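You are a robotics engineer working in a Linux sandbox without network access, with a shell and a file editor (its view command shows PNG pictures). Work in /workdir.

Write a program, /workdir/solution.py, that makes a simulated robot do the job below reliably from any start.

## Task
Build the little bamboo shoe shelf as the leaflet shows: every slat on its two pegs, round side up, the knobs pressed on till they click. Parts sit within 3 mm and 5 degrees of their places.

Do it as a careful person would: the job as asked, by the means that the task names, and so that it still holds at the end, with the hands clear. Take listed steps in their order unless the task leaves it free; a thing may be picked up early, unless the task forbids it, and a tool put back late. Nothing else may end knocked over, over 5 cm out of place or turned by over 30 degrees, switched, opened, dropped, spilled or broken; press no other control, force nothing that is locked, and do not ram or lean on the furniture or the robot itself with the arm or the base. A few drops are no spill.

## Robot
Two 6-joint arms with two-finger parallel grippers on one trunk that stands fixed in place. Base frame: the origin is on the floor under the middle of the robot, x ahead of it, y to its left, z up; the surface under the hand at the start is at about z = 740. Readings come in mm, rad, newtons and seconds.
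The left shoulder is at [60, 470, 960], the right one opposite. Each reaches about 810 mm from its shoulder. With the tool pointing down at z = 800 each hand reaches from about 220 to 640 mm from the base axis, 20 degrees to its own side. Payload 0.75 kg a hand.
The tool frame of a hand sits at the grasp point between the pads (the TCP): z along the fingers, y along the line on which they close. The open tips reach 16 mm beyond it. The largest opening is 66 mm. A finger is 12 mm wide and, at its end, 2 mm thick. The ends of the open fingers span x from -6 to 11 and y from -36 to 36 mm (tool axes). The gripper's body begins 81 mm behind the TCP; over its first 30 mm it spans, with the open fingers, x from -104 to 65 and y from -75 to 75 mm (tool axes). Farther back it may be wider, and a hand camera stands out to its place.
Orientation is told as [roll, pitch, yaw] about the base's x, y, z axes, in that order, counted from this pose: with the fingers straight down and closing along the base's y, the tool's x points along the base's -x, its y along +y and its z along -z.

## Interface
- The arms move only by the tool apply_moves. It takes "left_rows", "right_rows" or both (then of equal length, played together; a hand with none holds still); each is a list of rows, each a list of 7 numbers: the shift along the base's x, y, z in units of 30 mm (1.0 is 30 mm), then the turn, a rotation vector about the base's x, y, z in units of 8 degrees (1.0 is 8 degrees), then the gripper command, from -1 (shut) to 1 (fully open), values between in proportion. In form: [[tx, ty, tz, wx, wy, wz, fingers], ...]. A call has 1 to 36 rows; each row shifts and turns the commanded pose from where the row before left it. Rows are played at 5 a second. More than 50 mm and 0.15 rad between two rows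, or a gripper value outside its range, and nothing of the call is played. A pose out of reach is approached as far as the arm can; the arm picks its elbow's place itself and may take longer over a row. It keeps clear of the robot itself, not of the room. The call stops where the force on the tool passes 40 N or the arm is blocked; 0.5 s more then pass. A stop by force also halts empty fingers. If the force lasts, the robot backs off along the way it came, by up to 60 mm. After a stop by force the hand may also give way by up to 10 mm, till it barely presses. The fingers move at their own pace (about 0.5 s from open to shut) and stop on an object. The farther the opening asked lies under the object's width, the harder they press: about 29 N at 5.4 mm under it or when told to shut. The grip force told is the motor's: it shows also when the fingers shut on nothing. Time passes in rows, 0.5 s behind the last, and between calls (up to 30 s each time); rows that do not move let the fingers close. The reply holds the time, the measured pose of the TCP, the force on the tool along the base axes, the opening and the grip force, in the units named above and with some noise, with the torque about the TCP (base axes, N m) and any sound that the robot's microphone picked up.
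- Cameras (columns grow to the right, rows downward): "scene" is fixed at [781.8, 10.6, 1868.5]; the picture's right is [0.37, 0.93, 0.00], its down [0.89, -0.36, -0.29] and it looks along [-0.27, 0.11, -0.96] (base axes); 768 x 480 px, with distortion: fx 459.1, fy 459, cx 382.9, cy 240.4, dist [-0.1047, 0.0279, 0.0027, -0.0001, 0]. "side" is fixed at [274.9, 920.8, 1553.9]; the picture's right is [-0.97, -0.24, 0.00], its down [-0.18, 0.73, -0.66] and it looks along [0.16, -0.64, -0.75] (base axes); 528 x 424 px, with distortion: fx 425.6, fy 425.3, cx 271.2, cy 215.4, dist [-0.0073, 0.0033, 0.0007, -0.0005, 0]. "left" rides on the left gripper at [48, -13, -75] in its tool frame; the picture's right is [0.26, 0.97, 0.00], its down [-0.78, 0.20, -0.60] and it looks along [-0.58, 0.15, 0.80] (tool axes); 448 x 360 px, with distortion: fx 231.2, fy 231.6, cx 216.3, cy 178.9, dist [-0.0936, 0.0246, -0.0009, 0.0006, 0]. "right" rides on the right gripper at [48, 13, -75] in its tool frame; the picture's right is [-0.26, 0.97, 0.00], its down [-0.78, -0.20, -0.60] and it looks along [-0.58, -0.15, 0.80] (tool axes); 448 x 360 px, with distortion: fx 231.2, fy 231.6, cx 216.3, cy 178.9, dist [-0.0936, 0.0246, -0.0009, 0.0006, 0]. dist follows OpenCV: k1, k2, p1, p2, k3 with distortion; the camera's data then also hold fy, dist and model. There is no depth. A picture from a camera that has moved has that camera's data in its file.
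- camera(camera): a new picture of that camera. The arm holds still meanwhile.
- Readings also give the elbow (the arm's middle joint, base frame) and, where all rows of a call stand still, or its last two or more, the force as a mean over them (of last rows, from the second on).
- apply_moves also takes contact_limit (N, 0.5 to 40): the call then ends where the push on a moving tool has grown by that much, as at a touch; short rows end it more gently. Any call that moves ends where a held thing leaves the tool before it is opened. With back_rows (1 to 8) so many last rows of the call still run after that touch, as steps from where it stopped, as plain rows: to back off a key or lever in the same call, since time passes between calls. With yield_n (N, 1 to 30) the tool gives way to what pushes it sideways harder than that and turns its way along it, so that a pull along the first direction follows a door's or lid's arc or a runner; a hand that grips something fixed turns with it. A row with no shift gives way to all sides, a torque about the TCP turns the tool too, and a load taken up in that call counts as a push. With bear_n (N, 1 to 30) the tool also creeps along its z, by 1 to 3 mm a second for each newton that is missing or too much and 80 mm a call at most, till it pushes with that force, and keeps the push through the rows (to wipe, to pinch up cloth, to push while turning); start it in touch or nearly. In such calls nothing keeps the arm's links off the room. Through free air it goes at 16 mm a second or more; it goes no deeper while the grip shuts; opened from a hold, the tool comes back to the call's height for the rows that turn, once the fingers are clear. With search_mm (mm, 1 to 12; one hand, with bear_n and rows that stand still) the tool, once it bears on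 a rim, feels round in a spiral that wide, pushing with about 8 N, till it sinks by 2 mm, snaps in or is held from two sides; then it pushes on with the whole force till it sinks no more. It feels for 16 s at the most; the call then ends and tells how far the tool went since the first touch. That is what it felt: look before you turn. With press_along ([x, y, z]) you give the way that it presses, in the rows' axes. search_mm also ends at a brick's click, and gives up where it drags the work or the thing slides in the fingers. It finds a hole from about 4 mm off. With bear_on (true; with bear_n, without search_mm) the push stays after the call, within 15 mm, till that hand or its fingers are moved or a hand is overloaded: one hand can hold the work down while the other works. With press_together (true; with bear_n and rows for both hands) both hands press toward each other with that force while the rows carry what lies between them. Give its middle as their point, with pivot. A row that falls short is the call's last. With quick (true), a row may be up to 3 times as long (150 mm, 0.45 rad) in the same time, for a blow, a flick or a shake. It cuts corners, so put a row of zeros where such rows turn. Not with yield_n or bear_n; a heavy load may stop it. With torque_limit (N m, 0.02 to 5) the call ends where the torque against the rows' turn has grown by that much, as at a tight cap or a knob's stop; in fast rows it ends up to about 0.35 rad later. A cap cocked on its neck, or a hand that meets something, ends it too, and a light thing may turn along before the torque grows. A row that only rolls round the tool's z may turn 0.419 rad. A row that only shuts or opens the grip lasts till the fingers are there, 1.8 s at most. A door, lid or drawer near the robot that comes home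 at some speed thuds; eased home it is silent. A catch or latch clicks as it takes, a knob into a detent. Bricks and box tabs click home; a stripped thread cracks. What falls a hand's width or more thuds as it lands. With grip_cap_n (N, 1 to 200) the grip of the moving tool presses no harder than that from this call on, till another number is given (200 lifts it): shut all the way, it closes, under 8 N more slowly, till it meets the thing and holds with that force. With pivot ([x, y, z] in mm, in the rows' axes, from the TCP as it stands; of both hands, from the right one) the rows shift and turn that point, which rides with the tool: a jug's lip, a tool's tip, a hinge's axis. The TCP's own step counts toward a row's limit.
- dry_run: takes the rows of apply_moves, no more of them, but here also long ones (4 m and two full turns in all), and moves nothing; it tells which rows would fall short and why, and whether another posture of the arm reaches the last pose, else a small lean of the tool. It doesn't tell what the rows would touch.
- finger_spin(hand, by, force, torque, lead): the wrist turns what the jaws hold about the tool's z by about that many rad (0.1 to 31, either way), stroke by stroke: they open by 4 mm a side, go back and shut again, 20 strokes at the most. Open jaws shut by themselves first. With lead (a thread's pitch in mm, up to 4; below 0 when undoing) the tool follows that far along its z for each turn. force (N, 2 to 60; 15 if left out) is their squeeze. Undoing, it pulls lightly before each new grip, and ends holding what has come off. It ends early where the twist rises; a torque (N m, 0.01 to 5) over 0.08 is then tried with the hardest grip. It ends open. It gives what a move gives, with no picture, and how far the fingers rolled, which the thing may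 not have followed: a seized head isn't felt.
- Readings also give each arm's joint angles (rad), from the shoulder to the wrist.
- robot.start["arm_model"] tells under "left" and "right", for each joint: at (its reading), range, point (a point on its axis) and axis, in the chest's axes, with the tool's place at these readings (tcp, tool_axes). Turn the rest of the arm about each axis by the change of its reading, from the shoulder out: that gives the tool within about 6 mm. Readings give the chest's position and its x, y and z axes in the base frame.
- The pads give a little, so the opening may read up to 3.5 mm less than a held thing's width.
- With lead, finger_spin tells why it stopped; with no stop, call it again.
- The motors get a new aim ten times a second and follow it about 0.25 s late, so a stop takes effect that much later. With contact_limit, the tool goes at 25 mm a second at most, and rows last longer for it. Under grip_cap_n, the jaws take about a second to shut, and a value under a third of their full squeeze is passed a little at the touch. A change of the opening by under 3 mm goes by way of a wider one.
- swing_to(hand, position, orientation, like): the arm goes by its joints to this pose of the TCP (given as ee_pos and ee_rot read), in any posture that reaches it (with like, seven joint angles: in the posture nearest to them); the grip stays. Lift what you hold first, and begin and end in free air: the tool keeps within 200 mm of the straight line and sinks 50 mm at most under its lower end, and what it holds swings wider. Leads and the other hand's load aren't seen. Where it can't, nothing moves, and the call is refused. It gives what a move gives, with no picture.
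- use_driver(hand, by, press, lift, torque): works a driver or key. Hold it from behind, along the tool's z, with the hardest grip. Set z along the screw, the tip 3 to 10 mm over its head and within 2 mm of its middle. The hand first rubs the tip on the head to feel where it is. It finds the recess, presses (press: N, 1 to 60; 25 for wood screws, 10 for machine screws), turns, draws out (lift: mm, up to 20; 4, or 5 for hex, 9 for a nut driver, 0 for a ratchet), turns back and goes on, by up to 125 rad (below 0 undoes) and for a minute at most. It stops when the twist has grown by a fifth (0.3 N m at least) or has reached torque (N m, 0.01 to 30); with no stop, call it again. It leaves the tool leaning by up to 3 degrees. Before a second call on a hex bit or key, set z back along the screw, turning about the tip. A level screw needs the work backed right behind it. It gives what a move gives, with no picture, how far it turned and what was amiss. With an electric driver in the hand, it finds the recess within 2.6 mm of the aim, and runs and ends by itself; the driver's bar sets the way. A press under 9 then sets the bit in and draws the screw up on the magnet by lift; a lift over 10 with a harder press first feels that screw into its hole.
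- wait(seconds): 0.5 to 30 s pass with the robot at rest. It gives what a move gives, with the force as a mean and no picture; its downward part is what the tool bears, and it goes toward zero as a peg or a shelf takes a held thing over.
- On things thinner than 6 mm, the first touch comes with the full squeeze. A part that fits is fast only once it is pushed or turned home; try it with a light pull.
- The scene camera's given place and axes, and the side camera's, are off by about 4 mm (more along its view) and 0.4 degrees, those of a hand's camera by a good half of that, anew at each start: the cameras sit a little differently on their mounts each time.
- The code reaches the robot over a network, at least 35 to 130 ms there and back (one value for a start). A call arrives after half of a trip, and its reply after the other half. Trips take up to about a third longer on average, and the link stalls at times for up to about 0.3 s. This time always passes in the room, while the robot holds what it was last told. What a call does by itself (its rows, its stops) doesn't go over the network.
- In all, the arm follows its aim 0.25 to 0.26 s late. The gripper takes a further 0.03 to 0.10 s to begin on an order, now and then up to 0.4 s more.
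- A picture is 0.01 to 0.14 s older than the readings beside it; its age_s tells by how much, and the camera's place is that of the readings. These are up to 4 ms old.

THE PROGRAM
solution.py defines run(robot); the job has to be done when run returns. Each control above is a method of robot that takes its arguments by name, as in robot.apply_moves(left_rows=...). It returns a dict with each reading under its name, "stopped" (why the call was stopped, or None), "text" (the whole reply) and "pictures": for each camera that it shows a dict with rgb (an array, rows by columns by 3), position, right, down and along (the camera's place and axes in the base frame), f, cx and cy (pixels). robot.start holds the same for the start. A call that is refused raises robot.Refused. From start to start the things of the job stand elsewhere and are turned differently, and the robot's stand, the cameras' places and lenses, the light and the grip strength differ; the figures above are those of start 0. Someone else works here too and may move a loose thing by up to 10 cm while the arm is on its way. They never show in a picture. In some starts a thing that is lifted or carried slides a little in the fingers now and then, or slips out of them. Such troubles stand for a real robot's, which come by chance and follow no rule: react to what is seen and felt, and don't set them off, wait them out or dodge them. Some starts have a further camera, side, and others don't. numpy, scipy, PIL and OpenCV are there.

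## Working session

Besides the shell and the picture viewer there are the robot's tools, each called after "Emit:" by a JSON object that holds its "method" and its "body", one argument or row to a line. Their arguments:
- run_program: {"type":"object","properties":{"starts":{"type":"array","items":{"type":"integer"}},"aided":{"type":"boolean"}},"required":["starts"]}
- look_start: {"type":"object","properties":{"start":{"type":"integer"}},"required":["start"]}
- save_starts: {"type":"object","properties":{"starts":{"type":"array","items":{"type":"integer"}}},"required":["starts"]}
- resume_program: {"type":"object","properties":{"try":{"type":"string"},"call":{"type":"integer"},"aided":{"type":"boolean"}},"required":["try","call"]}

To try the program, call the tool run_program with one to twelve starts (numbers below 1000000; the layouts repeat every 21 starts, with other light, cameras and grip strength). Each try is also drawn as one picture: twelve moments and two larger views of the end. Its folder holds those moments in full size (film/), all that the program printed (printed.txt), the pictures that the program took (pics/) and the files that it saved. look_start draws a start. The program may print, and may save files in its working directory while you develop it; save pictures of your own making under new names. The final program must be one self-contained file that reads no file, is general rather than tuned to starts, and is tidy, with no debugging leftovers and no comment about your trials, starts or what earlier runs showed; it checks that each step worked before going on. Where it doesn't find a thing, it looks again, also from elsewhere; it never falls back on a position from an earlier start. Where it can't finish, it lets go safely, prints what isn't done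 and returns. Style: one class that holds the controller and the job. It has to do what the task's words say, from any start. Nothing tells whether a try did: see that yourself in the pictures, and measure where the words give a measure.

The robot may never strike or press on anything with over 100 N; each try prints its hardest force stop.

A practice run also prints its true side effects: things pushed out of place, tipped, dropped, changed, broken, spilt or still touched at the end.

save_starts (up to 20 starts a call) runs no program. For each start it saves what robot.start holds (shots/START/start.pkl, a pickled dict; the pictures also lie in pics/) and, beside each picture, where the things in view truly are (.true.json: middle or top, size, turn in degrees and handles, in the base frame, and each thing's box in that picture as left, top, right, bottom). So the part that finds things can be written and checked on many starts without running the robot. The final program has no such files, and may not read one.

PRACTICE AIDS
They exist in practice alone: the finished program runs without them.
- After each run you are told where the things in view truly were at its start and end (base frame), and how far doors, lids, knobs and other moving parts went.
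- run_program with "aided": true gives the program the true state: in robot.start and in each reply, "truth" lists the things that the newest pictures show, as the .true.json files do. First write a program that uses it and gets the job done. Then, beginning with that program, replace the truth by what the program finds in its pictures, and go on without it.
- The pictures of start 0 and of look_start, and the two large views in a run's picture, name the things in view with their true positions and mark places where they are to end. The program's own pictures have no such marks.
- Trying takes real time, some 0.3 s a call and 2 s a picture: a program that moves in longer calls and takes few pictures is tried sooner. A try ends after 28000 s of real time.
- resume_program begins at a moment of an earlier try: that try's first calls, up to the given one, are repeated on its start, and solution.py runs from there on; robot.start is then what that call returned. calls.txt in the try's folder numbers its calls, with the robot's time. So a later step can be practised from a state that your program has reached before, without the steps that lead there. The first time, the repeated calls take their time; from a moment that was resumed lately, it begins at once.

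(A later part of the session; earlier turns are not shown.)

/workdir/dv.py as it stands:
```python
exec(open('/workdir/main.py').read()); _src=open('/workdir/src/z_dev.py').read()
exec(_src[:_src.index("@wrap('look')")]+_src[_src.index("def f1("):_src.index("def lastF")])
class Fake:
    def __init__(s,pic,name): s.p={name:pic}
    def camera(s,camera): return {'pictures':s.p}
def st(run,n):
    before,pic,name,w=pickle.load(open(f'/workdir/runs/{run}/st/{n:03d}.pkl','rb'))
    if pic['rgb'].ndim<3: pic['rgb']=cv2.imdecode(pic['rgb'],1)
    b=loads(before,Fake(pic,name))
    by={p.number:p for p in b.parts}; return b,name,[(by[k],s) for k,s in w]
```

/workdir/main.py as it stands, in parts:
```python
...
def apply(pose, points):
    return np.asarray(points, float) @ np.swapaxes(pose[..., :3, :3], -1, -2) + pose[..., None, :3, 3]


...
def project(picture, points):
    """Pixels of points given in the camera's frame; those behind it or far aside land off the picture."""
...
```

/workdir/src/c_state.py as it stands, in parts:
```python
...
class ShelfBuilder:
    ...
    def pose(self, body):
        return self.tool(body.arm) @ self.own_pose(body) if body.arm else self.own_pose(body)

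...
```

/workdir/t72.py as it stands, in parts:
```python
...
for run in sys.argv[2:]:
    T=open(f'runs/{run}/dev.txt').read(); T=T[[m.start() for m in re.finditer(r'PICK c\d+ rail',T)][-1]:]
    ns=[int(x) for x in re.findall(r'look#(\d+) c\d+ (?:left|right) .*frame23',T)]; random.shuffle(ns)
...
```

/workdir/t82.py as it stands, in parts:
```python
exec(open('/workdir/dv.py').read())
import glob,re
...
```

Emit:
{"method": "run_program", "body": {
  "starts": [45,46,47,48,49,50,51,52,53,54,55,56],
  "aided": true
}}

```text
start 45: the program ran to its end; ended at 691 s after 276 calls; force stops 0; side effects: none; picture: runs/019_start45/film.png
truly, at the start (base frame, mm): shelf frame middle [458.0, 24.0, 763.0], turned -90.0 degrees; bamboo slat middle [343.0, 229.0, 744.0], turned -85.0 degrees; bamboo slat middle [329.0, -175.0, 744.0], turned -88.0 degrees; bamboo slat middle [359.0, 280.0, 744.0], turned -86.0 degrees; bamboo slat middle [376.0, -231.0, 744.0], turned -85.0 degrees; bamboo slat middle [357.0, 347.0, 744.0], turned -92.0 degrees; bamboo slat middle [381.0, -399.0, 744.0], turned 96.0 degrees; bamboo slat middle [362.0, 407.0, 744.0], turned -91.0 degrees; bamboo slat middle [324.0, -313.0, 744.0], turned -94.0 degrees; bamboo slat middle [372.0, 495.0, 744.0], turned -99.0 degrees; bamboo slat middle [585.0, -451.0, 744.0], turned 11.0 degrees; top rail middle [281.0, 29.0, 755.0], turned -95.0 degrees; top rail middle [583.0, 35.0, 755.0], turned -90.0 degrees; bamboo post middle [528.0, 424.0, 829.0], turned -99.0 degrees; bamboo post middle [518.0, 368.0, 829.0], turned -99.0 degrees; bamboo post middle [509.0, 313.0, 829.0], turned -99.0 degrees
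truly, at the end (base frame, mm): shelf frame middle [458.0, 24.0, 763.0], turned -90.0 degrees; bamboo slat middle [343.0, 229.0, 744.0], turned -85.0 degrees; bamboo slat middle [458.0, -27.0, 780.0], turned -90.0 degrees; bamboo slat middle [359.0, 280.0, 744.0], turned -86.0 degrees; bamboo slat middle [459.0, 24.0, 780.0], turned -90.0 degrees; bamboo slat middle [458.0, 123.0, 780.0], turned -90.0 degrees; bamboo slat middle [458.0, -76.0, 780.0], turned 90.0 degrees; bamboo slat middle [458.0, 73.0, 780.0], turned -90.0 degrees; bamboo slat middle [324.0, -313.0, 744.0], turned -94.0 degrees; bamboo slat middle [372.0, 495.0, 744.0], turned -99.0 degrees; bamboo slat middle [585.0, -451.0, 744.0], turned 11.0 degrees; top rail middle [281.0, 29.0, 755.0], turned -95.0 degrees; top rail middle [581.0, 34.0, 755.0], turned -89.0 degrees; bamboo post middle [607.0, 185.0, 752.0], turned -168.0 degrees; bamboo post middle [620.0, 282.0, 752.0], turned -178.0 degrees; bamboo post middle [390.0, -122.0, 840.0], turned 180.0 degrees
Not done: 2 of the 4 posts.
Not done: 2 of the 2 top rails.
Not done: 4 of the 4 knobs.
Not done: 5 of the 5 upper slats.
seated [5, 2, 0, 0, 0] calls 276

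start 46: the program ran to its end; ended at 1989 s after 764 calls; force stops 0; side effects: none; picture: runs/019_start46/film.png
truly, at the start (base frame, mm): shelf frame middle [490.0, 132.0, 763.0], turned -94.0 degrees; bamboo slat middle [391.0, 341.0, 744.0], turned -98.0 degrees; bamboo slat middle [373.0, -79.0, 744.0], turned -93.0 degrees; bamboo slat middle [409.0, 392.0, 744.0], turned -90.0 degrees; bamboo slat middle [439.0, -131.0, 744.0], turned -90.0 degrees; bamboo slat middle [367.0, 444.0, 744.0], turned -94.0 degrees; bamboo slat middle [423.0, -172.0, 744.0], turned -89.0 degrees; bamboo slat middle [369.0, 538.0, 744.0], turned -72.0 degrees; bamboo slat middle [502.0, -221.0, 744.0], turned -87.0 degrees; bamboo slat middle [697.0, 477.0, 744.0], turned -21.0 degrees; bamboo slat middle [421.0, -273.0, 744.0], turned -93.0 degrees; top rail middle [341.0, 127.0, 755.0], turned -91.0 degrees; top rail middle [640.0, 136.0, 755.0], turned -90.0 degrees; bamboo post middle [546.0, 542.0, 829.0], turned -83.0 degrees; bamboo post middle [553.0, 486.0, 829.0], turned -83.0 degrees; bamboo post middle [559.0, 431.0, 829.0], turned -83.0 degrees
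truly, at the end (base frame, mm): shelf frame middle [472.0, 160.0, 763.0], turned -106.0 degrees; bamboo slat middle [474.0, 168.0, 780.0], turned -113.0 degrees; bamboo slat middle [486.0, 209.0, 910.0], turned -106.0 degrees; bamboo slat middle [485.0, 208.0, 780.0], turned -106.0 degrees; bamboo slat middle [446.0, 65.0, 910.0], turned -106.0 degrees; bamboo slat middle [472.0, 160.0, 910.0], turned -106.0 degrees; bamboo slat middle [459.0, 113.0, 910.0], turned -106.0 degrees; bamboo slat middle [498.0, 256.0, 780.0], turned -106.0 degrees; bamboo slat middle [499.0, 257.0, 910.0], turned -106.0 degrees; bamboo slat middle [459.0, 112.0, 780.0], turned -105.0 degrees; bamboo slat middle [446.0, 64.0, 780.0], turned -105.0 degrees; top rail middle [407.0, 179.0, 901.0], turned -106.0 degrees; top rail middle [538.0, 142.0, 901.0], turned -106.0 degrees; bamboo post middle [446.0, 319.0, 840.0], turned -84.0 degrees; bamboo post middle [576.0, 282.0, 840.0], turned -104.0 degrees; bamboo post middle [367.0, 39.0, 840.0], turned -29.0 degrees
seated [5, 4, 2, 4, 5] calls 764

start 47: the program ran to its end; ended at 2071 s after 633 calls; force stops 0; side effects: br knob2 on the floor; picture: runs/019_start47/film.png
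truly, at the start (base frame, mm): shelf frame middle [441.0, 80.0, 763.0], turned -91.0 degrees; bamboo slat middle [367.0, 283.0, 744.0], turned -92.0 degrees; bamboo slat middle [342.0, -129.0, 744.0], turned -87.0 degrees; bamboo slat middle [329.0, 331.0, 744.0], turned -91.0 degrees; bamboo slat middle [362.0, -172.0, 744.0], turned -90.0 degrees; bamboo slat middle [328.0, 404.0, 744.0], turned 89.0 degrees; bamboo slat middle [576.0, -352.0, 744.0], turned 166.0 degrees; bamboo slat middle [324.0, 461.0, 744.0], turned -90.0 degrees; bamboo slat middle [371.0, -292.0, 744.0], turned -90.0 degrees; bamboo slat middle [359.0, 513.0, 744.0], turned -86.0 degrees; bamboo slat middle [436.0, -353.0, 744.0], turned -89.0 degrees; top rail middle [278.0, 82.0, 755.0], turned -88.0 degrees; top rail middle [591.0, 78.0, 755.0], turned -82.0 degrees; bamboo post middle [515.0, 478.0, 829.0], turned -77.0 degrees; bamboo post middle [527.0, 423.0, 829.0], turned -77.0 degrees; bamboo post middle [540.0, 368.0, 829.0], turned -77.0 degrees
truly, at the end (base frame, mm): shelf frame middle [441.0, 79.0, 763.0], turned -91.0 degrees; bamboo slat middle [441.0, 129.0, 780.0], turned -91.0 degrees; bamboo slat middle [440.0, 80.0, 780.0], turned -91.0 degrees; bamboo slat middle [329.0, 331.0, 744.0], turned -91.0 degrees; bamboo slat middle [349.0, -214.0, 744.0], turned -133.0 degrees; bamboo slat middle [328.0, 404.0, 744.0], turned 89.0 degrees; bamboo slat middle [439.0, 29.0, 780.0], turned 89.0 degrees; bamboo slat middle [442.0, 179.0, 780.0], turned -91.0 degrees; bamboo slat middle [371.0, -300.0, 744.0], turned -96.0 degrees; bamboo slat middle [359.0, 513.0, 744.0], turned -86.0 degrees; bamboo slat middle [439.0, -21.0, 780.0], turned -91.0 degrees; top rail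 middle [246.0, 88.0, 755.0], turned -89.0 degrees; top rail middle [508.0, 77.0, 901.0], turned -91.0 degrees; bamboo post middle [376.0, 226.0, 840.0], turned -91.0 degrees; bamboo post middle [512.0, 223.0, 840.0], turned -90.0 degrees; bamboo post middle [370.0, -65.0, 840.0], turned -150.0 degrees
Not done: 1 of the 2 top rails.
Not done: 4 of the 4 knobs.
Not done: 5 of the 5 upper slats.
seated [5, 4, 1, 0, 0] calls 633

start 48: the program ran to its end; ended at 1037 s after 405 calls; force stops 0; side effects: none; picture: runs/019_start48/film.png
truly, at the start (base frame, mm): shelf frame middle [446.0, 82.0, 763.0], turned -91.0 degrees; bamboo slat middle [360.0, 289.0, 744.0], turned -90.0 degrees; bamboo slat middle [664.0, -330.0, 744.0], turned -161.0 degrees; bamboo slat middle [356.0, 347.0, 744.0], turned -86.0 degrees; bamboo slat middle [347.0, -166.0, 744.0], turned -59.0 degrees; bamboo slat middle [351.0, 398.0, 744.0], turned -95.0 degrees; bamboo slat middle [249.0, 31.0, 744.0], turned 5.0 degrees; bamboo slat middle [366.0, 488.0, 744.0], turned -107.0 degrees; bamboo slat middle [363.0, -277.0, 744.0], turned -86.0 degrees; bamboo slat middle [341.0, 555.0, 744.0], turned -90.0 degrees; bamboo slat middle [324.0, -334.0, 744.0], turned -95.0 degrees; top rail middle [309.0, 100.0, 755.0], turned -93.0 degrees; top rail middle [586.0, 81.0, 755.0], turned -94.0 degrees; bamboo post middle [575.0, 456.0, 829.0], turned -113.0 degrees; bamboo post middle [553.0, 404.0, 829.0], turned -113.0 degrees; bamboo post middle [531.0, 353.0, 829.0], turned -113.0 degrees
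truly, at the end (base frame, mm): shelf frame middle [445.0, 81.0, 763.0], turned -91.0 degrees; bamboo slat middle [445.0, 82.0, 780.0], turned 89.0 degrees; bamboo slat middle [664.0, -330.0, 744.0], turned -161.0 degrees; bamboo slat middle [356.0, 347.0, 744.0], turned -86.0 degrees; bamboo slat middle [444.0, -18.0, 780.0], turned -91.0 degrees; bamboo slat middle [447.0, 181.0, 780.0], turned -91.0 degrees; bamboo slat middle [249.0, 31.0, 744.0], turned 5.0 degrees; bamboo slat middle [351.0, 455.0, 744.0], turned -72.0 degrees; bamboo slat middle [444.0, 32.0, 780.0], turned -91.0 degrees; bamboo slat middle [445.0, 131.0, 780.0], turned -91.0 degrees; bamboo slat middle [324.0, -334.0, 744.0], turned -95.0 degrees; top rail middle [309.0, 100.0, 755.0], turned -93.0 degrees; top rail middle [447.0, 79.0, 800.0], turned -91.0 degrees; bamboo post middle [461.0, 334.0, 752.0], turned -35.0 degrees; bamboo post middle [516.0, 226.0, 840.0], turned -91.0 degrees; bamboo post middle [374.0, -63.0, 840.0], turned -152.0 degrees
Not done: 1 of the 4 posts.
Not done: 2 of the 2 top rails.
Not done: 4 of the 4 knobs.
Not done: 5 of the 5 upper slats.
seated [5, 3, 0, 0, 0] calls 405

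start 49: the program ran to its end; ended at 1966 s after 615 calls; force stops 0; side effects: none; picture: runs/019_start49/film.png
truly, at the start (base frame, mm): shelf frame middle [455.0, 133.0, 763.0], turned -91.0 degrees; bamboo slat middle [384.0, 343.0, 744.0], turned -90.0 degrees; bamboo slat middle [433.0, -63.0, 744.0], turned -93.0 degrees; bamboo slat middle [371.0, 406.0, 744.0], turned -87.0 degrees; bamboo slat middle [321.0, -125.0, 744.0], turned -96.0 degrees; bamboo slat middle [243.0, 461.0, 744.0], turned -1.0 degrees; bamboo slat middle [574.0, -197.0, 744.0], turned -40.0 degrees; bamboo slat middle [365.0, 456.0, 744.0], turned -93.0 degrees; bamboo slat middle [397.0, -202.0, 744.0], turned -88.0 degrees; bamboo slat middle [386.0, 533.0, 744.0], turned -95.0 degrees; bamboo slat middle [369.0, -264.0, 744.0], turned -86.0 degrees; top rail middle [289.0, 134.0, 755.0], turned -82.0 degrees; top rail middle [590.0, 130.0, 755.0], turned -92.0 degrees; bamboo post middle [537.0, 545.0, 829.0], turned -84.0 degrees; bamboo post middle [542.0, 490.0, 829.0], turned -84.0 degrees; bamboo post middle [548.0, 434.0, 829.0], turned -84.0 degrees
truly, at the end (base frame, mm): shelf frame middle [456.0, 134.0, 763.0], turned -91.0 degrees; bamboo slat middle [457.0, 134.0, 780.0], turned -91.0 degrees; bamboo slat middle [457.0, 184.0, 780.0], turned 89.0 degrees; bamboo slat middle [455.0, 83.0, 780.0], turned -91.0 degrees; bamboo slat middle [321.0, -125.0, 744.0], turned -96.0 degrees; bamboo slat middle [243.0, 461.0, 744.0], turned -1.0 degrees; bamboo slat middle [458.0, 234.0, 780.0], turned -91.0 degrees; bamboo slat middle [375.0, 342.0, 751.0], turned -64.0 degrees; bamboo slat middle [397.0, -202.0, 744.0], turned -88.0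 degrees; bamboo slat middle [385.0, 529.0, 744.0], turned -94.0 degrees; bamboo slat middle [455.0, 33.0, 780.0], turned -90.0 degrees; top rail middle [289.0, 134.0, 755.0], turned -82.0 degrees; top rail middle [458.0, 132.0, 800.0], turned -90.0 degrees; bamboo post middle [537.0, 545.0, 829.0], turned -84.0 degrees; bamboo post middle [542.0, 490.0, 829.0], turned -84.0 degrees; bamboo post middle [548.0, 434.0, 829.0], turned -84.0 degrees
Setting down: the left arm stopped: stopped in row 7 (left hand): the force on the tool changed by as much as was asked; the commanded pose now lies on the row's line, as far along as the tool got
Not done: 3 of the 4 posts.
Not done: 2 of the 2 top rails.
Not done: 4 of the 4 knobs.
Not done: 5 of the 5 upper slats.
seated [5, 1, 0, 0, 0] calls 615

start 50: the program ran to its end; ended at 2221 s after 708 calls; force stops 0; side effects: none; picture: runs/019_start50/film.png
truly, at the start (base frame, mm): shelf frame middle [431.0, 72.0, 763.0], turned -89.0 degrees; bamboo slat middle [354.0, 290.0, 744.0], turned -84.0 degrees; bamboo slat middle [361.0, -119.0, 744.0], turned -90.0 degrees; bamboo slat middle [385.0, 344.0, 744.0], turned -92.0 degrees; bamboo slat middle [341.0, -172.0, 744.0], turned -91.0 degrees; bamboo slat middle [362.0, 393.0, 744.0], turned -87.0 degrees; bamboo slat middle [329.0, -258.0, 744.0], turned -94.0 degrees; bamboo slat middle [357.0, 448.0, 744.0], turned -90.0 degrees; bamboo slat middle [506.0, -356.0, 744.0], turned -4.0 degrees; bamboo slat middle [332.0, 507.0, 744.0], turned 86.0 degrees; bamboo slat middle [348.0, -330.0, 744.0], turned -78.0 degrees; top rail middle [275.0, 77.0, 755.0], turned -95.0 degrees; top rail middle [583.0, 85.0, 755.0], turned -90.0 degrees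; bamboo post middle [578.0, 460.0, 829.0], turned -107.0 degrees; bamboo post middle [562.0, 407.0, 829.0], turned -107.0 degrees; bamboo post middle [546.0, 353.0, 829.0], turned -107.0 degrees
truly, at the end (base frame, mm): shelf frame middle [427.0, 76.0, 763.0], turned -88.0 degrees; bamboo slat middle [353.0, 291.0, 744.0], turned 113.0 degrees; bamboo slat middle [429.0, 25.0, 780.0], turned 92.0 degrees; bamboo slat middle [422.0, 176.0, 780.0], turned 92.0 degrees; bamboo slat middle [341.0, -172.0, 744.0], turned -91.0 degrees; bamboo slat middle [424.0, 125.0, 780.0], turned -88.0 degrees; bamboo slat middle [426.0, 75.0, 780.0], turned 92.0 degrees; bamboo slat middle [357.0, 448.0, 744.0], turned -90.0 degrees; bamboo slat middle [506.0, -356.0, 744.0], turned -4.0 degrees; bamboo slat middle [332.0, 507.0, 744.0], turned 86.0 degrees; bamboo slat middle [431.0, -24.0, 780.0], turned -88.0 degrees; top rail middle [496.0, 78.0, 901.0], turned -88.0 degrees; top rail middle [358.0, 72.0, 901.0], turned -87.0 degrees; bamboo post middle [352.0, 217.0, 840.0], turned -87.0 degrees; bamboo post middle [489.0, 223.0, 840.0], turned -88.0 degrees; bamboo post middle [365.0, -73.0, 840.0], turned -148.0 degrees
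Not done: 3 of the 4 knobs.
Not done: 5 of the 5 upper slats.
seated [5, 4, 2, 1, 0] calls 708

start 51: the program ran to its end; ended at 2233 s after 875 calls; force stops 1, the hardest at 40 N; side effects: none; picture: runs/019_start51/film.png
truly, at the start (base frame, mm): shelf frame middle [430.0, 188.0, 763.0], turned -92.0 degrees; bamboo slat middle [360.0, 390.0, 744.0], turned -87.0 degrees; bamboo slat middle [400.0, -12.0, 744.0], turned -89.0 degrees; bamboo slat middle [354.0, 442.0, 744.0], turned -84.0 degrees; bamboo slat middle [373.0, -66.0, 744.0], turned -90.0 degrees; bamboo slat middle [723.0, 489.0, 744.0], turned -12.0 degrees; bamboo slat middle [325.0, -134.0, 744.0], turned -93.0 degrees; bamboo slat middle [335.0, 555.0, 744.0], turned -90.0 degrees; bamboo slat middle [343.0, -190.0, 744.0], turned -92.0 degrees; bamboo slat middle [350.0, 614.0, 744.0], turned -101.0 degrees; bamboo slat middle [371.0, -252.0, 744.0], turned -87.0 degrees; top rail middle [283.0, 172.0, 755.0], turned -90.0 degrees; top rail middle [595.0, 219.0, 755.0], turned -87.0 degrees; bamboo post middle [498.0, 593.0, 829.0], turned -87.0 degrees; bamboo post middle [501.0, 537.0, 829.0], turned -87.0 degrees; bamboo post middle [504.0, 481.0, 829.0], turned -87.0 degrees
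truly, at the end (base frame, mm): shelf frame middle [430.0, 188.0, 763.0], turned -92.0 degrees; bamboo slat middle [430.0, 188.0, 780.0], turned -92.0 degrees; bamboo slat middle [431.0, 238.0, 780.0], turned -92.0 degrees; bamboo slat middle [428.0, 138.0, 780.0], turned -92.0 degrees; bamboo slat middle [426.0, 87.0, 910.0], turned -92.0 degrees; bamboo slat middle [434.0, 287.0, 780.0], turned 88.0 degrees; bamboo slat middle [431.0, 188.0, 910.0], turned -92.0 degrees; bamboo slat middle [429.0, 137.0, 910.0], turned -92.0 degrees; bamboo slat middle [433.0, 237.0, 910.0], turned -92.0 degrees; bamboo slat middle [427.0, 87.0, 780.0], turned -92.0 degrees; bamboo slat middle [435.0, 288.0, 910.0], turned -92.0 degrees; top rail middle [498.0, 185.0, 901.0], turned 88.0 degrees; top rail middle [363.0, 190.0, 901.0], turned -92.0 degrees; bamboo post middle [368.0, 334.0, 840.0], turned -93.0 degrees; bamboo post middle [504.0, 330.0, 840.0], turned -91.0 degrees; bamboo post middle [357.0, 45.0, 840.0], turned -93.0 degrees
Setting down: the left arm stopped: stopped in row 22 (left hand): the force on the tool changed by as much as was asked; the commanded pose now lies on the row's line, as far along as the tool got
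seated [5, 4, 2, 4, 5] calls 875

start 52: the program ran to its end; ended at 1399 s after 410 calls; force stops 0; side effects: br knob1 on the floor; picture: runs/019_start52/film.png
truly, at the start (base frame, mm): shelf frame middle [443.0, 140.0, 763.0], turned -93.0 degrees; bamboo slat middle [402.0, 340.0, 744.0], turned -91.0 degrees; bamboo slat middle [513.0, -74.0, 744.0], turned 89.0 degrees; bamboo slat middle [400.0, 399.0, 744.0], turned -93.0 degrees; bamboo slat middle [455.0, -117.0, 744.0], turned -90.0 degrees; bamboo slat middle [411.0, 452.0, 744.0], turned -95.0 degrees; bamboo slat middle [418.0, -169.0, 744.0], turned -92.0 degrees; bamboo slat middle [407.0, 498.0, 744.0], turned -90.0 degrees; bamboo slat middle [425.0, -228.0, 744.0], turned -94.0 degrees; bamboo slat middle [397.0, 584.0, 744.0], turned -84.0 degrees; bamboo slat middle [384.0, -294.0, 744.0], turned -101.0 degrees; top rail middle [288.0, 47.0, 755.0], turned 91.0 degrees; top rail middle [624.0, 138.0, 755.0], turned -91.0 degrees; bamboo post middle [611.0, 520.0, 829.0], turned -111.0 degrees; bamboo post middle [591.0, 467.0, 829.0], turned -111.0 degrees; bamboo post middle [571.0, 415.0, 829.0], turned -111.0 degrees
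truly, at the end (base frame, mm): shelf frame middle [443.0, 140.0, 763.0], turned -93.0 degrees; bamboo slat middle [351.0, 358.0, 744.0], turned -91.0 degrees; bamboo slat middle [444.0, 190.0, 780.0], turned 87.0 degrees; bamboo slat middle [440.0, 90.0, 780.0], turned -93.0 degrees; bamboo slat middle [447.0, 240.0, 780.0], turned -93.0 degrees; bamboo slat middle [442.0, 140.0, 780.0], turned -93.0 degrees; bamboo slat middle [438.0, 40.0, 780.0], turned -93.0 degrees; bamboo slat middle [407.0, 498.0, 744.0], turned -90.0 degrees; bamboo slat middle [425.0, -228.0, 744.0], turned -94.0 degrees; bamboo slat middle [327.0, 559.0, 744.0], turned -85.0 degrees; bamboo slat middle [426.0, -75.0, 744.0], turned -90.0 degrees; top rail middle [288.0, 47.0, 755.0], turned 91.0 degrees; top rail middle [445.0, 136.0, 800.0], turned -92.0 degrees; bamboo post middle [518.0, 282.0, 840.0], turned -92.0 degrees; bamboo post middle [367.0, -2.0, 840.0], turned -152.0 degrees; bamboo post middle [707.0, 215.0, 752.0], turned -176.0 degrees
Not done: 1 of the 4 posts.
Not done: 2 of the 2 top rails.
Not done: 4 of the 4 knobs.
Not done: 5 of the 5 upper slats.
seated [5, 3, 0, 0, 0] calls 410

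start 53: the program ran to its end; ended at 1033 s after 163 calls; force stops 0; side effects: none; picture: runs/019_start53/film.png
truly, at the start (base frame, mm): shelf frame middle [424.0, 96.0, 763.0], turned -91.0 degrees; bamboo slat middle [605.0, 348.0, 744.0], turned 177.0 degrees; bamboo slat middle [374.0, -110.0, 744.0], turned -89.0 degrees; bamboo slat middle [383.0, 340.0, 744.0], turned -94.0 degrees; bamboo slat middle [379.0, -168.0, 744.0], turned -96.0 degrees; bamboo slat middle [330.0, 403.0, 744.0], turned -90.0 degrees; bamboo slat middle [379.0, -232.0, 744.0], turned -87.0 degrees; bamboo slat middle [363.0, 453.0, 744.0], turned -90.0 degrees; bamboo slat middle [363.0, -278.0, 744.0], turned -90.0 degrees; bamboo slat middle [340.0, 534.0, 744.0], turned -96.0 degrees; bamboo slat middle [362.0, -346.0, 744.0], turned 92.0 degrees; top rail middle [286.0, 121.0, 755.0], turned -89.0 degrees; top rail middle [568.0, 64.0, 755.0], turned -90.0 degrees; bamboo post middle [525.0, 483.0, 829.0], turned -90.0 degrees; bamboo post middle [525.0, 427.0, 829.0], turned -90.0 degrees; bamboo post middle [525.0, 371.0, 829.0], turned -90.0 degrees
truly, at the end (base frame, mm): shelf frame middle [424.0, 96.0, 763.0], turned -91.0 degrees; bamboo slat middle [605.0, 348.0, 744.0], turned 177.0 degrees; bamboo slat middle [425.0, 196.0, 780.0], turned -91.0 degrees; bamboo slat middle [423.0, 96.0, 780.0], turned -91.0 degrees; bamboo slat middle [425.0, 23.0, 780.0], turned -92.0 degrees; bamboo slat middle [330.0, 403.0, 744.0], turned -90.0 degrees; bamboo slat middle [379.0, -232.0, 744.0], turned -87.0 degrees; bamboo slat middle [425.0, 146.0, 780.0], turned -91.0 degrees; bamboo slat middle [423.0, -4.0, 780.0], turned 89.0 degrees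; bamboo slat middle [340.0, 534.0, 744.0], turned -96.0 degrees; bamboo slat middle [362.0, -346.0, 744.0], turned 92.0 degrees; top rail middle [286.0, 121.0, 755.0], turned -89.0 degrees; top rail middle [568.0, 64.0, 755.0], turned -90.0 degrees; bamboo post middle [525.0, 483.0, 829.0], turned -90.0 degrees; bamboo post middle [525.0, 427.0, 829.0], turned -90.0 degrees; bamboo post middle [525.0, 371.0, 829.0], turned -90.0 degrees
Not done: 1 of the 5 lower slats.
Not done: 4 of the 4 posts.
Not done: 2 of the 2 top rails.
Not done: 4 of the 4 knobs.
Not done: 5 of the 5 upper slats.
seated [4, 0, 0, 0, 0] calls 163

start 54: the program ran to its end; ended at 1865 s after 527 calls; force stops 0; side effects: none; picture: runs/019_start54/film.png
truly, at the start (base frame, mm): shelf frame middle [477.0, 133.0, 763.0], turned -90.0 degrees; bamboo slat middle [366.0, 332.0, 744.0], turned -86.0 degrees; bamboo slat middle [388.0, -75.0, 744.0], turned -91.0 degrees; bamboo slat middle [381.0, 394.0, 744.0], turned -93.0 degrees; bamboo slat middle [367.0, -129.0, 744.0], turned -93.0 degrees; bamboo slat middle [418.0, 444.0, 744.0], turned -88.0 degrees; bamboo slat middle [440.0, -185.0, 744.0], turned -93.0 degrees; bamboo slat middle [399.0, 505.0, 744.0], turned -86.0 degrees; bamboo slat middle [426.0, -236.0, 744.0], turned -95.0 degrees; bamboo slat middle [384.0, 586.0, 744.0], turned -84.0 degrees; bamboo slat middle [384.0, -300.0, 744.0], turned -80.0 degrees; top rail middle [347.0, 135.0, 755.0], turned -90.0 degrees; top rail middle [613.0, 129.0, 755.0], turned -91.0 degrees; bamboo post middle [597.0, 508.0, 829.0], turned -75.0 degrees; bamboo post middle [611.0, 454.0, 829.0], turned -75.0 degrees; bamboo post middle [626.0, 400.0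, 829.0], turned -75.0 degrees
truly, at the end (base frame, mm): shelf frame middle [478.0, 132.0, 763.0], turned -90.0 degrees; bamboo slat middle [477.0, 182.0, 780.0], turned -90.0 degrees; bamboo slat middle [478.0, 82.0, 780.0], turned -90.0 degrees; bamboo slat middle [381.0, 394.0, 744.0], turned -93.0 degrees; bamboo slat middle [367.0, -129.0, 744.0], turned -93.0 degrees; bamboo slat middle [418.0, 444.0, 744.0], turned -88.0 degrees; bamboo slat middle [478.0, 33.0, 780.0], turned -90.0 degrees; bamboo slat middle [477.0, 232.0, 780.0], turned -91.0 degrees; bamboo slat middle [426.0, -236.0, 744.0], turned -95.0 degrees; bamboo slat middle [477.0, 133.0, 780.0], turned -91.0 degrees; bamboo slat middle [294.0, 9.0, 744.0], turned 0.0 degrees; top rail middle [347.0, 135.0, 755.0], turned -90.0 degrees; top rail middle [535.0, 470.0, 755.0], turned -75.0 degrees; bamboo post middle [597.0, 508.0, 829.0], turned -75.0 degrees; bamboo post middle [611.0, 454.0, 829.0], turned -75.0 degrees; bamboo post middle [977.0, 495.0, 752.0], turned 11.0 degrees
Not done: 4 of the 4 posts.
Not done: 2 of the 2 top rails.
Not done: 4 of the 4 knobs.
Not done: 5 of the 5 upper slats.
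seated [5, 0, 0, 0, 0] calls 527

start 55: the program ran to its end; ended at 1074 s after 378 calls; force stops 0; side effects: none; picture: runs/019_start55/film.png
truly, at the start (base frame, mm): shelf frame middle [499.0, 136.0, 763.0], turned -91.0 degrees; bamboo slat middle [403.0, 348.0, 744.0], turned -86.0 degrees; bamboo slat middle [417.0, -116.0, 744.0], turned -97.0 degrees; bamboo slat middle [404.0, 601.0, 744.0], turned 82.0 degrees; bamboo slat middle [541.0, -206.0, 744.0], turned 177.0 degrees; bamboo slat middle [409.0, 429.0, 744.0], turned -82.0 degrees; bamboo slat middle [425.0, -170.0, 744.0], turned -88.0 degrees; bamboo slat middle [395.0, 527.0, 744.0], turned -106.0 degrees; bamboo slat middle [415.0, -226.0, 744.0], turned -96.0 degrees; bamboo slat middle [628.0, 400.0, 744.0], turned 167.0 degrees; bamboo slat middle [403.0, -280.0, 744.0], turned -86.0 degrees; top rail middle [342.0, 150.0, 755.0], turned -90.0 degrees; top rail middle [658.0, 133.0, 755.0], turned -88.0 degrees; bamboo post middle [546.0, 529.0, 829.0], turned -89.0 degrees; bamboo post middle [547.0, 473.0, 829.0], turned -89.0 degrees; bamboo post middle [547.0, 417.0, 829.0], turned -89.0 degrees
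truly, at the end (base frame, mm): shelf frame middle [499.0, 136.0, 763.0], turned -91.0 degrees; bamboo slat middle [498.0, 135.0, 780.0], turned -91.0 degrees; bamboo slat middle [417.0, -116.0, 744.0], turned -97.0 degrees; bamboo slat middle [499.0, 236.0, 780.0], turned -91.0 degrees; bamboo slat middle [499.0, 186.0, 780.0], turned -91.0 degrees; bamboo slat middle [498.0, 85.0, 780.0], turned -91.0 degrees; bamboo slat middle [498.0, 36.0, 780.0], turned -91.0 degrees; bamboo slat middle [395.0, 527.0, 744.0], turned -106.0 degrees; bamboo slat middle [415.0, -226.0, 744.0], turned -96.0 degrees; bamboo slat middle [628.0, 400.0, 744.0], turned 167.0 degrees; bamboo slat middle [298.0, -4.0, 744.0], turned 0.0 degrees; top rail middle [342.0, 150.0, 755.0], turned -90.0 degrees; top rail middle [621.0, 87.0, 755.0], turned -89.0 degrees; bamboo post middle [568.0, 280.0, 840.0], turned 120.0 degrees; bamboo post middle [429.0, -8.0, 840.0], turned -136.0 degrees; bamboo post middle [566.0, -10.0, 840.0], turned -152.0 degrees
Not done: 1 of the 4 posts.
Not done: 2 of the 2 top rails.
Not done: 4 of the 4 knobs.
Not done: 5 of the 5 upper slats.
seated [5, 3, 0, 0, 0] calls 378

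start 56: the program ran to its end; ended at 997 s after 376 calls; force stops 0; side effects: none; picture: runs/019_start56/film.png
truly, at the start (base frame, mm): shelf frame middle [440.0, 85.0, 763.0], turned -90.0 degrees; bamboo slat middle [363.0, 298.0, 744.0], turned -90.0 degrees; bamboo slat middle [361.0, -119.0, 744.0], turned -90.0 degrees; bamboo slat middle [364.0, 356.0, 744.0], turned -95.0 degrees; bamboo slat middle [373.0, -163.0, 744.0], turned 93.0 degrees; bamboo slat middle [378.0, 426.0, 744.0], turned 73.0 degrees; bamboo slat middle [420.0, -213.0, 744.0], turned -87.0 degrees; bamboo slat middle [601.0, 397.0, 744.0], turned -3.0 degrees; bamboo slat middle [386.0, -272.0, 744.0], turned -89.0 degrees; bamboo slat middle [329.0, 530.0, 744.0], turned -111.0 degrees; bamboo slat middle [439.0, -338.0, 744.0], turned -76.0 degrees; top rail middle [297.0, 79.0, 755.0], turned -92.0 degrees; top rail middle [595.0, 67.0, 755.0], turned -86.0 degrees; bamboo post middle [528.0, 468.0, 829.0], turned -94.0 degrees; bamboo post middle [524.0, 412.0, 829.0], turned -94.0 degrees; bamboo post middle [520.0, 356.0, 829.0], turned -94.0 degrees
truly, at the end (base frame, mm): shelf frame middle [439.0, 85.0, 763.0], turned -90.0 degrees; bamboo slat middle [439.0, 134.0, 780.0], turned -90.0 degrees; bamboo slat middle [440.0, 35.0, 780.0], turned -90.0 degrees; bamboo slat middle [364.0, 356.0, 744.0], turned -95.0 degrees; bamboo slat middle [373.0, -163.0, 744.0], turned 93.0 degrees; bamboo slat middle [439.0, 185.0, 780.0], turned 90.0 degrees; bamboo slat middle [439.0, 84.0, 780.0], turned -90.0 degrees; bamboo slat middle [596.0, 397.0, 744.0], turned -5.0 degrees; bamboo slat middle [386.0, -272.0, 744.0], turned -89.0 degrees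; bamboo slat middle [329.0, 530.0, 744.0], turned -111.0 degrees; bamboo slat middle [439.0, -15.0, 780.0], turned -90.0 degrees; top rail middle [297.0, 79.0, 755.0], turned -92.0 degrees; top rail middle [442.0, 84.0, 800.0], turned -88.0 degrees; bamboo post middle [371.0, -61.0, 840.0], turned -151.0 degrees; bamboo post middle [507.0, 229.0, 840.0], turned 105.0 degrees; bamboo post middle [546.0, 225.0, 764.0], turned 35.0 degrees
Not done: 1 of the 4 posts.
Not done: 2 of the 2 top rails.
Not done: 4 of the 4 knobs.
Not done: 5 of the 5 upper slats.
seated [5, 3, 0, 0, 0] calls 376
```

```bash
cd /workdir; for s in 45 46 47 48 49 50; do echo "== $s"; grep "^DROP\|^SURVEY.*(\|^TROUBLE" runs/019_start$s/dev.txt | grep -v "on purpose" | sed "s/[']//g" | cut -c1-120 | awk '{k=$0; sub(/^[A-Z]+ [0-9]+ /,"",k); if(!(k in seen) || $1=="DROP") print; seen[k]=1}' | head -24; done
```

```text
== 45
DROP post27 5 [526 304 809]
SURVEY 241 [(post27, [617 369 752 -91 90])]
DROP post28 10 [535 227 804]
SURVEY 255 [(post28, [588 270 752 -77 90])]
TROUBLE 255 no post can be brought to its place
== 46
DROP slat37 13 [505 -15 828]
SURVEY 112 [(slat37, [520 -45 740 -2 0])]
DROP post26 17 [446 82 849]
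SURVEY 332 [(post26, [468 117 780 -116 85])]
DROP post28 4 [518 431 800]
SURVEY 399 [(post28, [468 495 752 -101 90])]
DROP knob43 18 [341 234 880]
SURVEY 524 [(knob43, [376 200 740 -0 0])]
TROUBLE 539 the held knob cant be made out
SURVEY 542 [(frame23, [465 172 740 -15 0]), (post25, [494 14 758 -15 0]), (post26, [362 49 758 -15 0]), (post27, [569 29
== 47
TROUBLE 111 a slat has slipped out
SURVEY 115 [(slat36, [356 -167 740 1 0])]
SURVEY 178 [(slat31, [366 -296 740 -6 0]), (slat36, [344 -210 740 -42 0]), (knob41, [471 -36 753 -0 10])]
DROP rail30 5 [459 75 854]
SURVEY 217 [(rail30, [613 69 740 1 0])]
DROP rail29 11 [364 90 971]
SURVEY 392 [(rail29, [240 92 740 2 0])]
TROUBLE 399 the left arm stopped: left hand out of reach, approached as far as the arm can
== 48
DROP slat32 12 [371 404 925]
SURVEY 65 [(slat32, [351 460 740 18 0])]
TROUBLE 92 a slat isnt where it was
SURVEY 96 [(slat34, [408 -139 740 32 0])]
DROP slat35 12 [410 259 888]
SURVEY 112 [(slat35, [393 295 740 -9 0])]
DROP knob42 18 [260 -101 810]
SURVEY 212 [(knob42, [402 -106 740 -0 0])]
TROUBLE 231 a knob isnt where it was
SURVEY 236 [(knob43, [287 -105 740 -0 0])]
DROP post28 14 [376 242 831]
SURVEY 388 [(post28, [415 275 752 54 90])]
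TROUBLE 388 no post can be brought to its place
== 49
DROP slat33 12 [453 185 827]
SURVEY 83 [(slat33, [459 215 772 -2 1])]
TROUBLE 171 a slat wont go into its place
SURVEY 175 [(slat33, [136 742 1079 77 25])]
DROP slat40 18 [464 20 826]
SURVEY 201 [(slat40, [470 3 774 -5 1])]
DROP slat39 14 [463 185 845]
SURVEY 269 [(slat39, [460 159 771 -3 1])]
TROUBLE 269 no slat can be brought to its place
SURVEY 372 [(slat34, [137 768 1133 -103 41])]
TROUBLE 372 the slat sits badly in the fingers
SURVEY 381 [(slat34, [391 526 740 -5 0])]
DROP slat33 6 [409 299 851]
SURVEY 395 [(slat33, [459 167 790 -0 2])]
DROP slat33 8 [422 197 951]
SURVEY 414 [(slat33, [455 193 776 -6 4]), (slat39, [382 336 739 27 21])]
TROUBLE 417 a slat isnt where it was
SURVEY 421 [(slat33, [454 193 776 -7 4])]
TROUBLE 426 the left arm cant reach
TROUBLE 487 the held slat cant be made out
SURVEY 491 [(slat33, [143 742 1066 76 48])]
SURVEY 501 [(slat33, [379 196 771 9 21])]
SURVEY 544 [(slat39, [381 336 739 26 20])]
== 50
TROUBLE 34 the left arm stopped: stopped in row 13 (left hand): the held thing left the tool; the commanded pose is now 
SURVEY 39 [(slat33, [339 312 740 13 0])]
DROP slat38 12 [421 13 819]
SURVEY 76 [(slat38, [417 -18 786 -5 4])]
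TROUBLE 166 a slat wont go into its place
SURVEY 170 [(slat38, [124 724 1104 -100 30])]
SURVEY 261 [(slat38, [121 724 1104 -99 42])]
TROUBLE 287 a slat isnt where it was
SURVEY 375 [(slat33, [343 287 740 23 0])]
DROP knob44 5 [425 -177 796]
SURVEY 390 [(knob44, [526 -198 740 -0 0])]
DROP knob41 16 [375 57 992]
SURVEY 592 [(knob41, [241 67 740 0 0])]
DROP knob42 13 [356 -86 973]
SURVEY 609 [(knob42, [534 -206 740 -0 0]), (knob44, [397 -115 740 0 0])]
DROP knob44 12 [431 -77 879]
SURVEY 660 [(rail29, [347 66 885 2 0]), (knob41, [225 66 751 -5 90]), (knob44, [488 -68 904 3 2])]
TROUBLE 663 a knob isnt where it was
SURVEY 668 [(knob44, [344 205 901 3 2])]
SURVEY 674 [(knob44, [476 217 902 3 1])]
SURVEY 682 [(knob44, [449 -7 784 0 5])]
DROP knob42 9 [546 -153 950]
SURVEY 699 [(knob42, [671 36 740 -0 0])]
TROUBLE 699 no knob can be brought to its place
```

```bash
cd /workdir && for s in 51 52 53 54 55 56; do echo "== $s"; grep "^DROP\|^SURVEY.*(\|^TROUBLE" runs/019_start$s/dev.txt | grep -v "on purpose" | sed "s/[']//g" | cut -c1-120 | awk '{k=$0; sub(/^[A-Z]+ [0-9]+ /,"",k); if(!(k in seen) || $1=="DROP") print; seen[k]=1}' | head -20; done
cat > t84.py <<'EOF'
# crops of the last scene picture of runs
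import sys,glob,pickle,cv2,numpy as np
exec(open('/workdir/dv.py').read())
ims=[]
for a in sys.argv[2:]:
    run,n,x,y=a.split(':'); run='019_start'+run if len(run)<4 else run
    ns=[int(l.split()[0][5:]) for l in open(f'runs/{run}/dev.txt') if l.startswith('  look#') and ' scene ' in l and (not n or int(l.split()[1][1:])<=int(n))]
    b,name,w=st(run,ns[-1]); pic=b.robot.p['scene']; c=project(pic,apply(inv(b.pose(b.cameras['scene'])),[[float(x),float(y),760]]))[0]; R=int(os.environ.get('R',55))
    im=cv2.resize(cv2.getRectSubPix(np.ascontiguousarray(pic['rgb'][:,:,::-1]),(2*R,2*R),tuple(c)),(380,380),interpolation=cv2.INTER_CUBIC); cv2.putText(im,a+f' #{ns[-1]}',(4,16),0,.55,(0,255,255),2); ims.append(im)
cols=int(sys.argv[1])
while len(ims)%cols: ims.append(ims[0]*0)
cv2.imwrite('v/a.png',np.vstack([np.hstack(ims[i:i+cols]) for i in range(0,len(ims),cols)]))
EOF
OMP_NUM_THREADS=1 python3 t84.py 4 45::600:230 48::460:330 52::680:215 55::480:250 56::540:225 53::425:23 49::400:300 50::560:-60
```

```text
== 51
TROUBLE 194 a slat isnt where it was
SURVEY 198 [(slat35, [313 -245 740 -38 0])]
DROP slat35 2 [326 -209 773]
SURVEY 212 [(slat35, [315 -245 740 -40 0])]
DROP knob44 7 [355 -65 1001]
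SURVEY 483 [(knob41, [360 47 906 -2 0]), (knob44, [426 -256 740 -0 0])]
DROP knob44 15 [328 -356 870]
SURVEY 528 [(knob44, [266 -439 740 -0 0])]
DROP knob44 4 [240 -56 914]
SURVEY 567 [(knob44, [247 -69 740 -0 0])]
TROUBLE 648 a knob wont go into its place
SURVEY 656 [(knob44, [259 -48 740 -0 0])]
TROUBLE 671 the right arm stopped: stopped in row 1 (right hand): the force on the tool passed its limit at 40 N (the re
SURVEY 676 [(knob44, [261 -48 740 0 0])]
SURVEY 736 [(slat34, [288 -19 740 1 0])]
DROP slat40 10 [323 399 959]
SURVEY 775 [(slat40, [306 424 740 -36 0])]
== 52
DROP slat34 7 [314 550 911]
SURVEY 39 [(slat34, [328 556 740 5 0])]
TROUBLE 41 a slat isnt where it was
SURVEY 45 [(slat36, [351 355 740 -1 0])]
TROUBLE 227 a knob isnt where it was
SURVEY 231 [(knob41, [404 258 777 1 5])]
DROP knob43 7 [564 -201 802]
SURVEY 250 [(knob41, [394 263 788 -21 90]), (knob43, [615 -238 740 0 0])]
SURVEY 257 [(knob41, [489 254 754 0 1])]
DROP post26 8 [535 265 827]
SURVEY 338 [(post26, [703 292 752 -86 90]), (knob42, [615 -238 740 0 0])]
TROUBLE 390 no post can be brought to its place
== 53
DROP slat35 13 [425 42 830]
SURVEY 91 [(slat35, [429 22 778 -2 1])]
TROUBLE 138 no slat can be brought to its place
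== 54
DROP post25 14 [690 174 841]
SURVEY 261 [(post25, [626 360 752 -78 90])]
DROP post26 12 [683 233 832]
SURVEY 280 [(post26, [408 286 758 -1 4])]
TROUBLE 283 a post isnt where it was
SURVEY 291 [(post26, [540 380 772 114 85])]
SURVEY 303 [(post26, [489 519 775 -81 81])]
SURVEY 314 [(post26, [540 398 767 112 84])]
SURVEY 326 [(post26, [537 388 773 114 86])]
SURVEY 338 [(post26, [543 378 769 114 88])]
SURVEY 347 [(post26, [537 -8 757 -0 6])]
SURVEY 359 [(post26, [535 405 770 112 84])]
SURVEY 371 [(post26, [530 428 768 -87 84])]
SURVEY 383 [(post26, [534 407 771 118 86])]
SURVEY 399 [(post26, [484 538 773 -72 87])]
SURVEY 409 [(post26, [490 527 770 -79 82])]
SURVEY 421 [(post26, [535 405 769 113 87])]
TROUBLE 430 the fingers missed a post
SURVEY 438 [(post26, [491 537 766 -73 88])]
SURVEY 450 [(post26, [536 403 769 111 86])]
== 55
TROUBLE 127 a slat has slipped out
SURVEY 132 [(slat32, [303 -48 740 -90 0])]
DROP knob44 13 [397 -50 795]
SURVEY 223 [(knob44, [421 -66 740 0 0])]
TROUBLE 226 a rail isnt where it was
SURVEY 231 [(rail29, [621 88 740 1 0])]
DROP post25 4 [554 340 805]
SURVEY 246 [(post25, [566 -3 759 -0 7])]
TROUBLE 249 a post isnt where it was
SURVEY 254 [(post25, [564 281 759 -0 8])]
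SURVEY 260 [(post25, [543 233 756 100 84])]
SURVEY 266 [(post25, [521 380 781 -83 98])]
TROUBLE 353 no post can be brought to its place
SURVEY 358 [(post25, [546 355 748 1 0])]
SURVEY 364 [(post25, [536 380 783 -88 105])]
== 56
TROUBLE 34 the right arm stopped: stopped in row 9 (right hand): the held thing left the tool; the commanded pose is now
SURVEY 39 [(slat33, [356 -115 740 0 0])]
TROUBLE 170 a knob isnt where it was
SURVEY 175 [(knob42, [644 -232 740 0 0])]
DROP knob43 15 [325 -106 817]
SURVEY 193 [(knob43, [331 -106 740 0 0])]
DROP post26 4 [518 265 803]
SURVEY 274 [(post26, [577 138 752 112 90])]
DROP post27 4 [530 319 803]
SURVEY 290 [(post26, [619 406 752 -90 90]), (post27, [511 301 752 -65 90])]
TROUBLE 324 the left arm stopped: stopped in row 10 (left hand): the held thing left the tool; the commanded pose is now
SURVEY 329 [(post26, [615 403 752 -91 90])]
TROUBLE 356 no post can be brought to its place
SURVEY 360 [(slat40, [591 400 740 85 0])]
```

View /workdir/v/a.png

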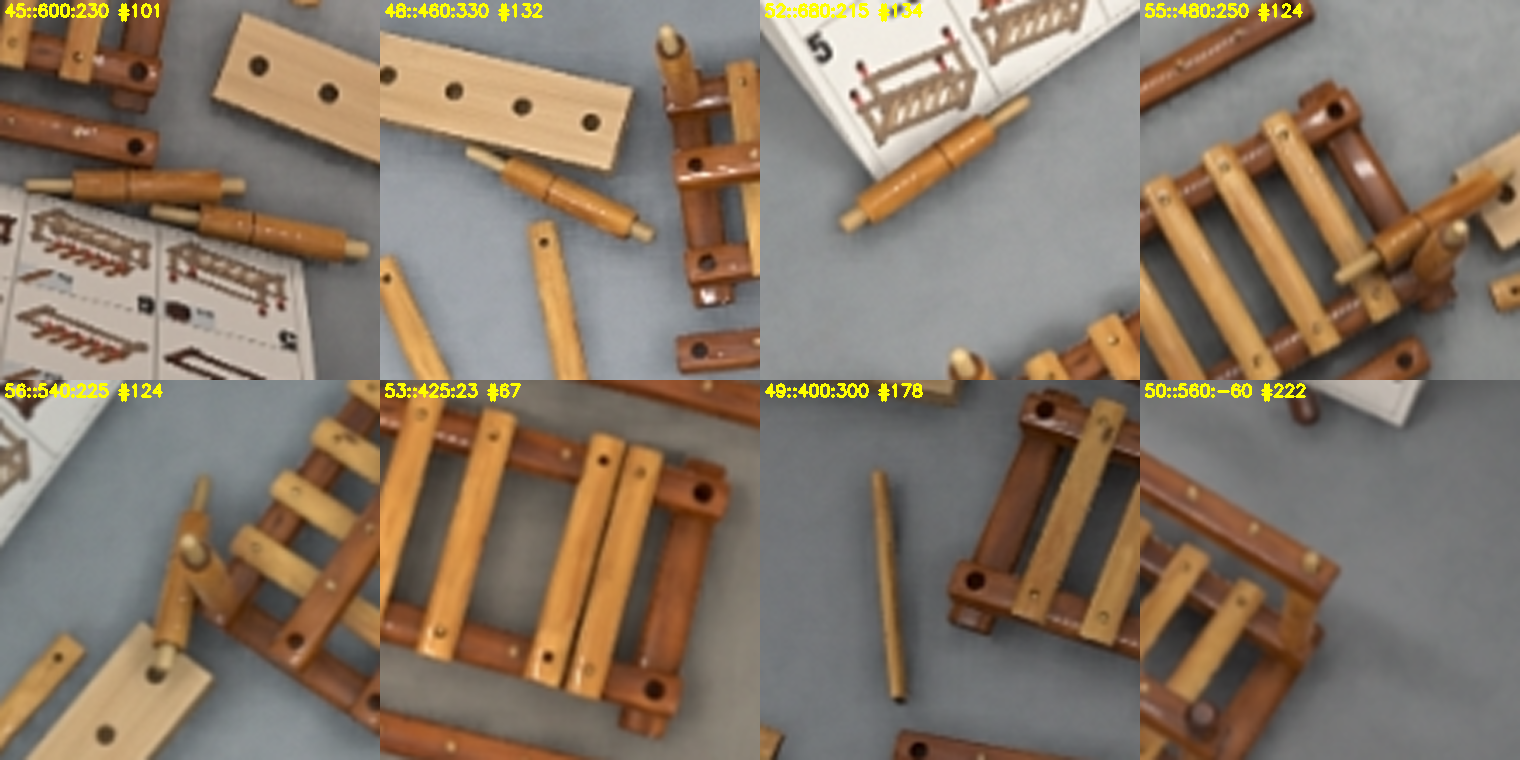

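```bash
cd /workdir && cat > t85.py <<'EOF'
import glob,re,numpy as np
for f in sorted(glob.glob('runs/01[5789]*/dev.txt')):
    k=0; ev=[]; stage=0; mv=0
    for l in open(f):
        if l.startswith('PICK'): cur=l.split()[2][:4]
        elif l.startswith('   opening 0'): k+=1; stage=1
        elif 'SEAT off' in l: stage=0
        elif stage and l.startswith('   load moved'):
            v=np.array(re.findall(r'-?[\d.]+',l)[:6],float)
            if np.linalg.norm(v[:3])>3.5 and not(cur=='rail' and stage==1 and abs(v[0])<4.2): ev.append(f'{k}{cur}:{np.linalg.norm(v[:3]):.0f}')
            stage+=1
        elif l.startswith('TROUBLE') and ('left the tool' in l or 'slipped' in l or 'held thing' in l): ev.append(f'{k}{cur}:OUT')
        elif l.startswith('TROUBLE') and "isn't where" in l and stage==0 and len(ev)<6: ev.append(f'({k}{cur} gone)')
    if ev: print(f[5:16],k,' '.join(ev[:9]))
EOF
python3 t85.py
```

```text
015_start11 17 5slat:6 (17knob gone)
015_start12 10 2slat:OUT 10post:7 (10post gone) (10post gone) (10post gone)
015_start13 12 4slat:6 11rail:OUT 12rail:9 12rail:4
015_start14 15 15knob:8 15knob:11
015_start15 14 (10rail gone) 11rail:4
015_start16 16 5slat:7 (15knob gone)
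015_start17 16 9post:4 14knob:4 14knob:7 (14knob gone) (15knob gone)
015_start18 17 17knob:11 17knob:9
015_start20 16 14knob:5 (14knob gone) 15knob:13
015_start3/ 14 13rail:20 (14rail gone)
015_start8/ 12 6rail:8 12rail:6 (12rail gone)
017_start21 25 2slat:16 3slat:5 4slat:13 9post:9
017_start22 13 (13post gone) (13post gone)
017_start23 25 7knob:4 7knob:5 (7rail gone) 17knob:5 17knob:8
017_start24 16 6knob:4 (13post gone) (15rail gone)
017_start25 24 (20knob gone)
017_start26 26 5slat:OUT
017_start27 25 11post:6 24slat:8 25slat:7
017_start28 18 (13post gone) (18rail gone)
017_start29 25 17knob:15 17knob:13 18knob:7 (18knob gone)
017_start30 26 4slat:8 12post:4 20knob:5
017_start31 17 4slat:5 5slat:11
017_start32 16 (1slat gone) 3slat:21 6slat:6 (13post gone)
018_start33 17 10post:5
018_start34 25 5slat:6 21slat:OUT
018_start37 25 6slat:13
018_start38 25 (4slat gone) 25slat:9
018_start39 22 (0slat gone) 22slat:5
018_start42 23 3slat:5 4slat:6
019_start46 31 5slat:5
019_start47 15 4slat:OUT 6slat:7
019_start48 15 (3slat gone) (9knob gone)
019_start49 16 (13slat gone) (16slat gone)
019_start50 20 1slat:OUT (4slat gone) (5slat gone) 6slat:5
019_start51 33 4slat:12 (7slat gone) (27slat gone)
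019_start52 15 5slat:8 6slat:11 (8knob gone)
019_start53 5 5slat:6
019_start55 13 5slat:OUT (13post gone)
019_start56 15 1slat:OUT (6knob gone) 14post:OUT
```

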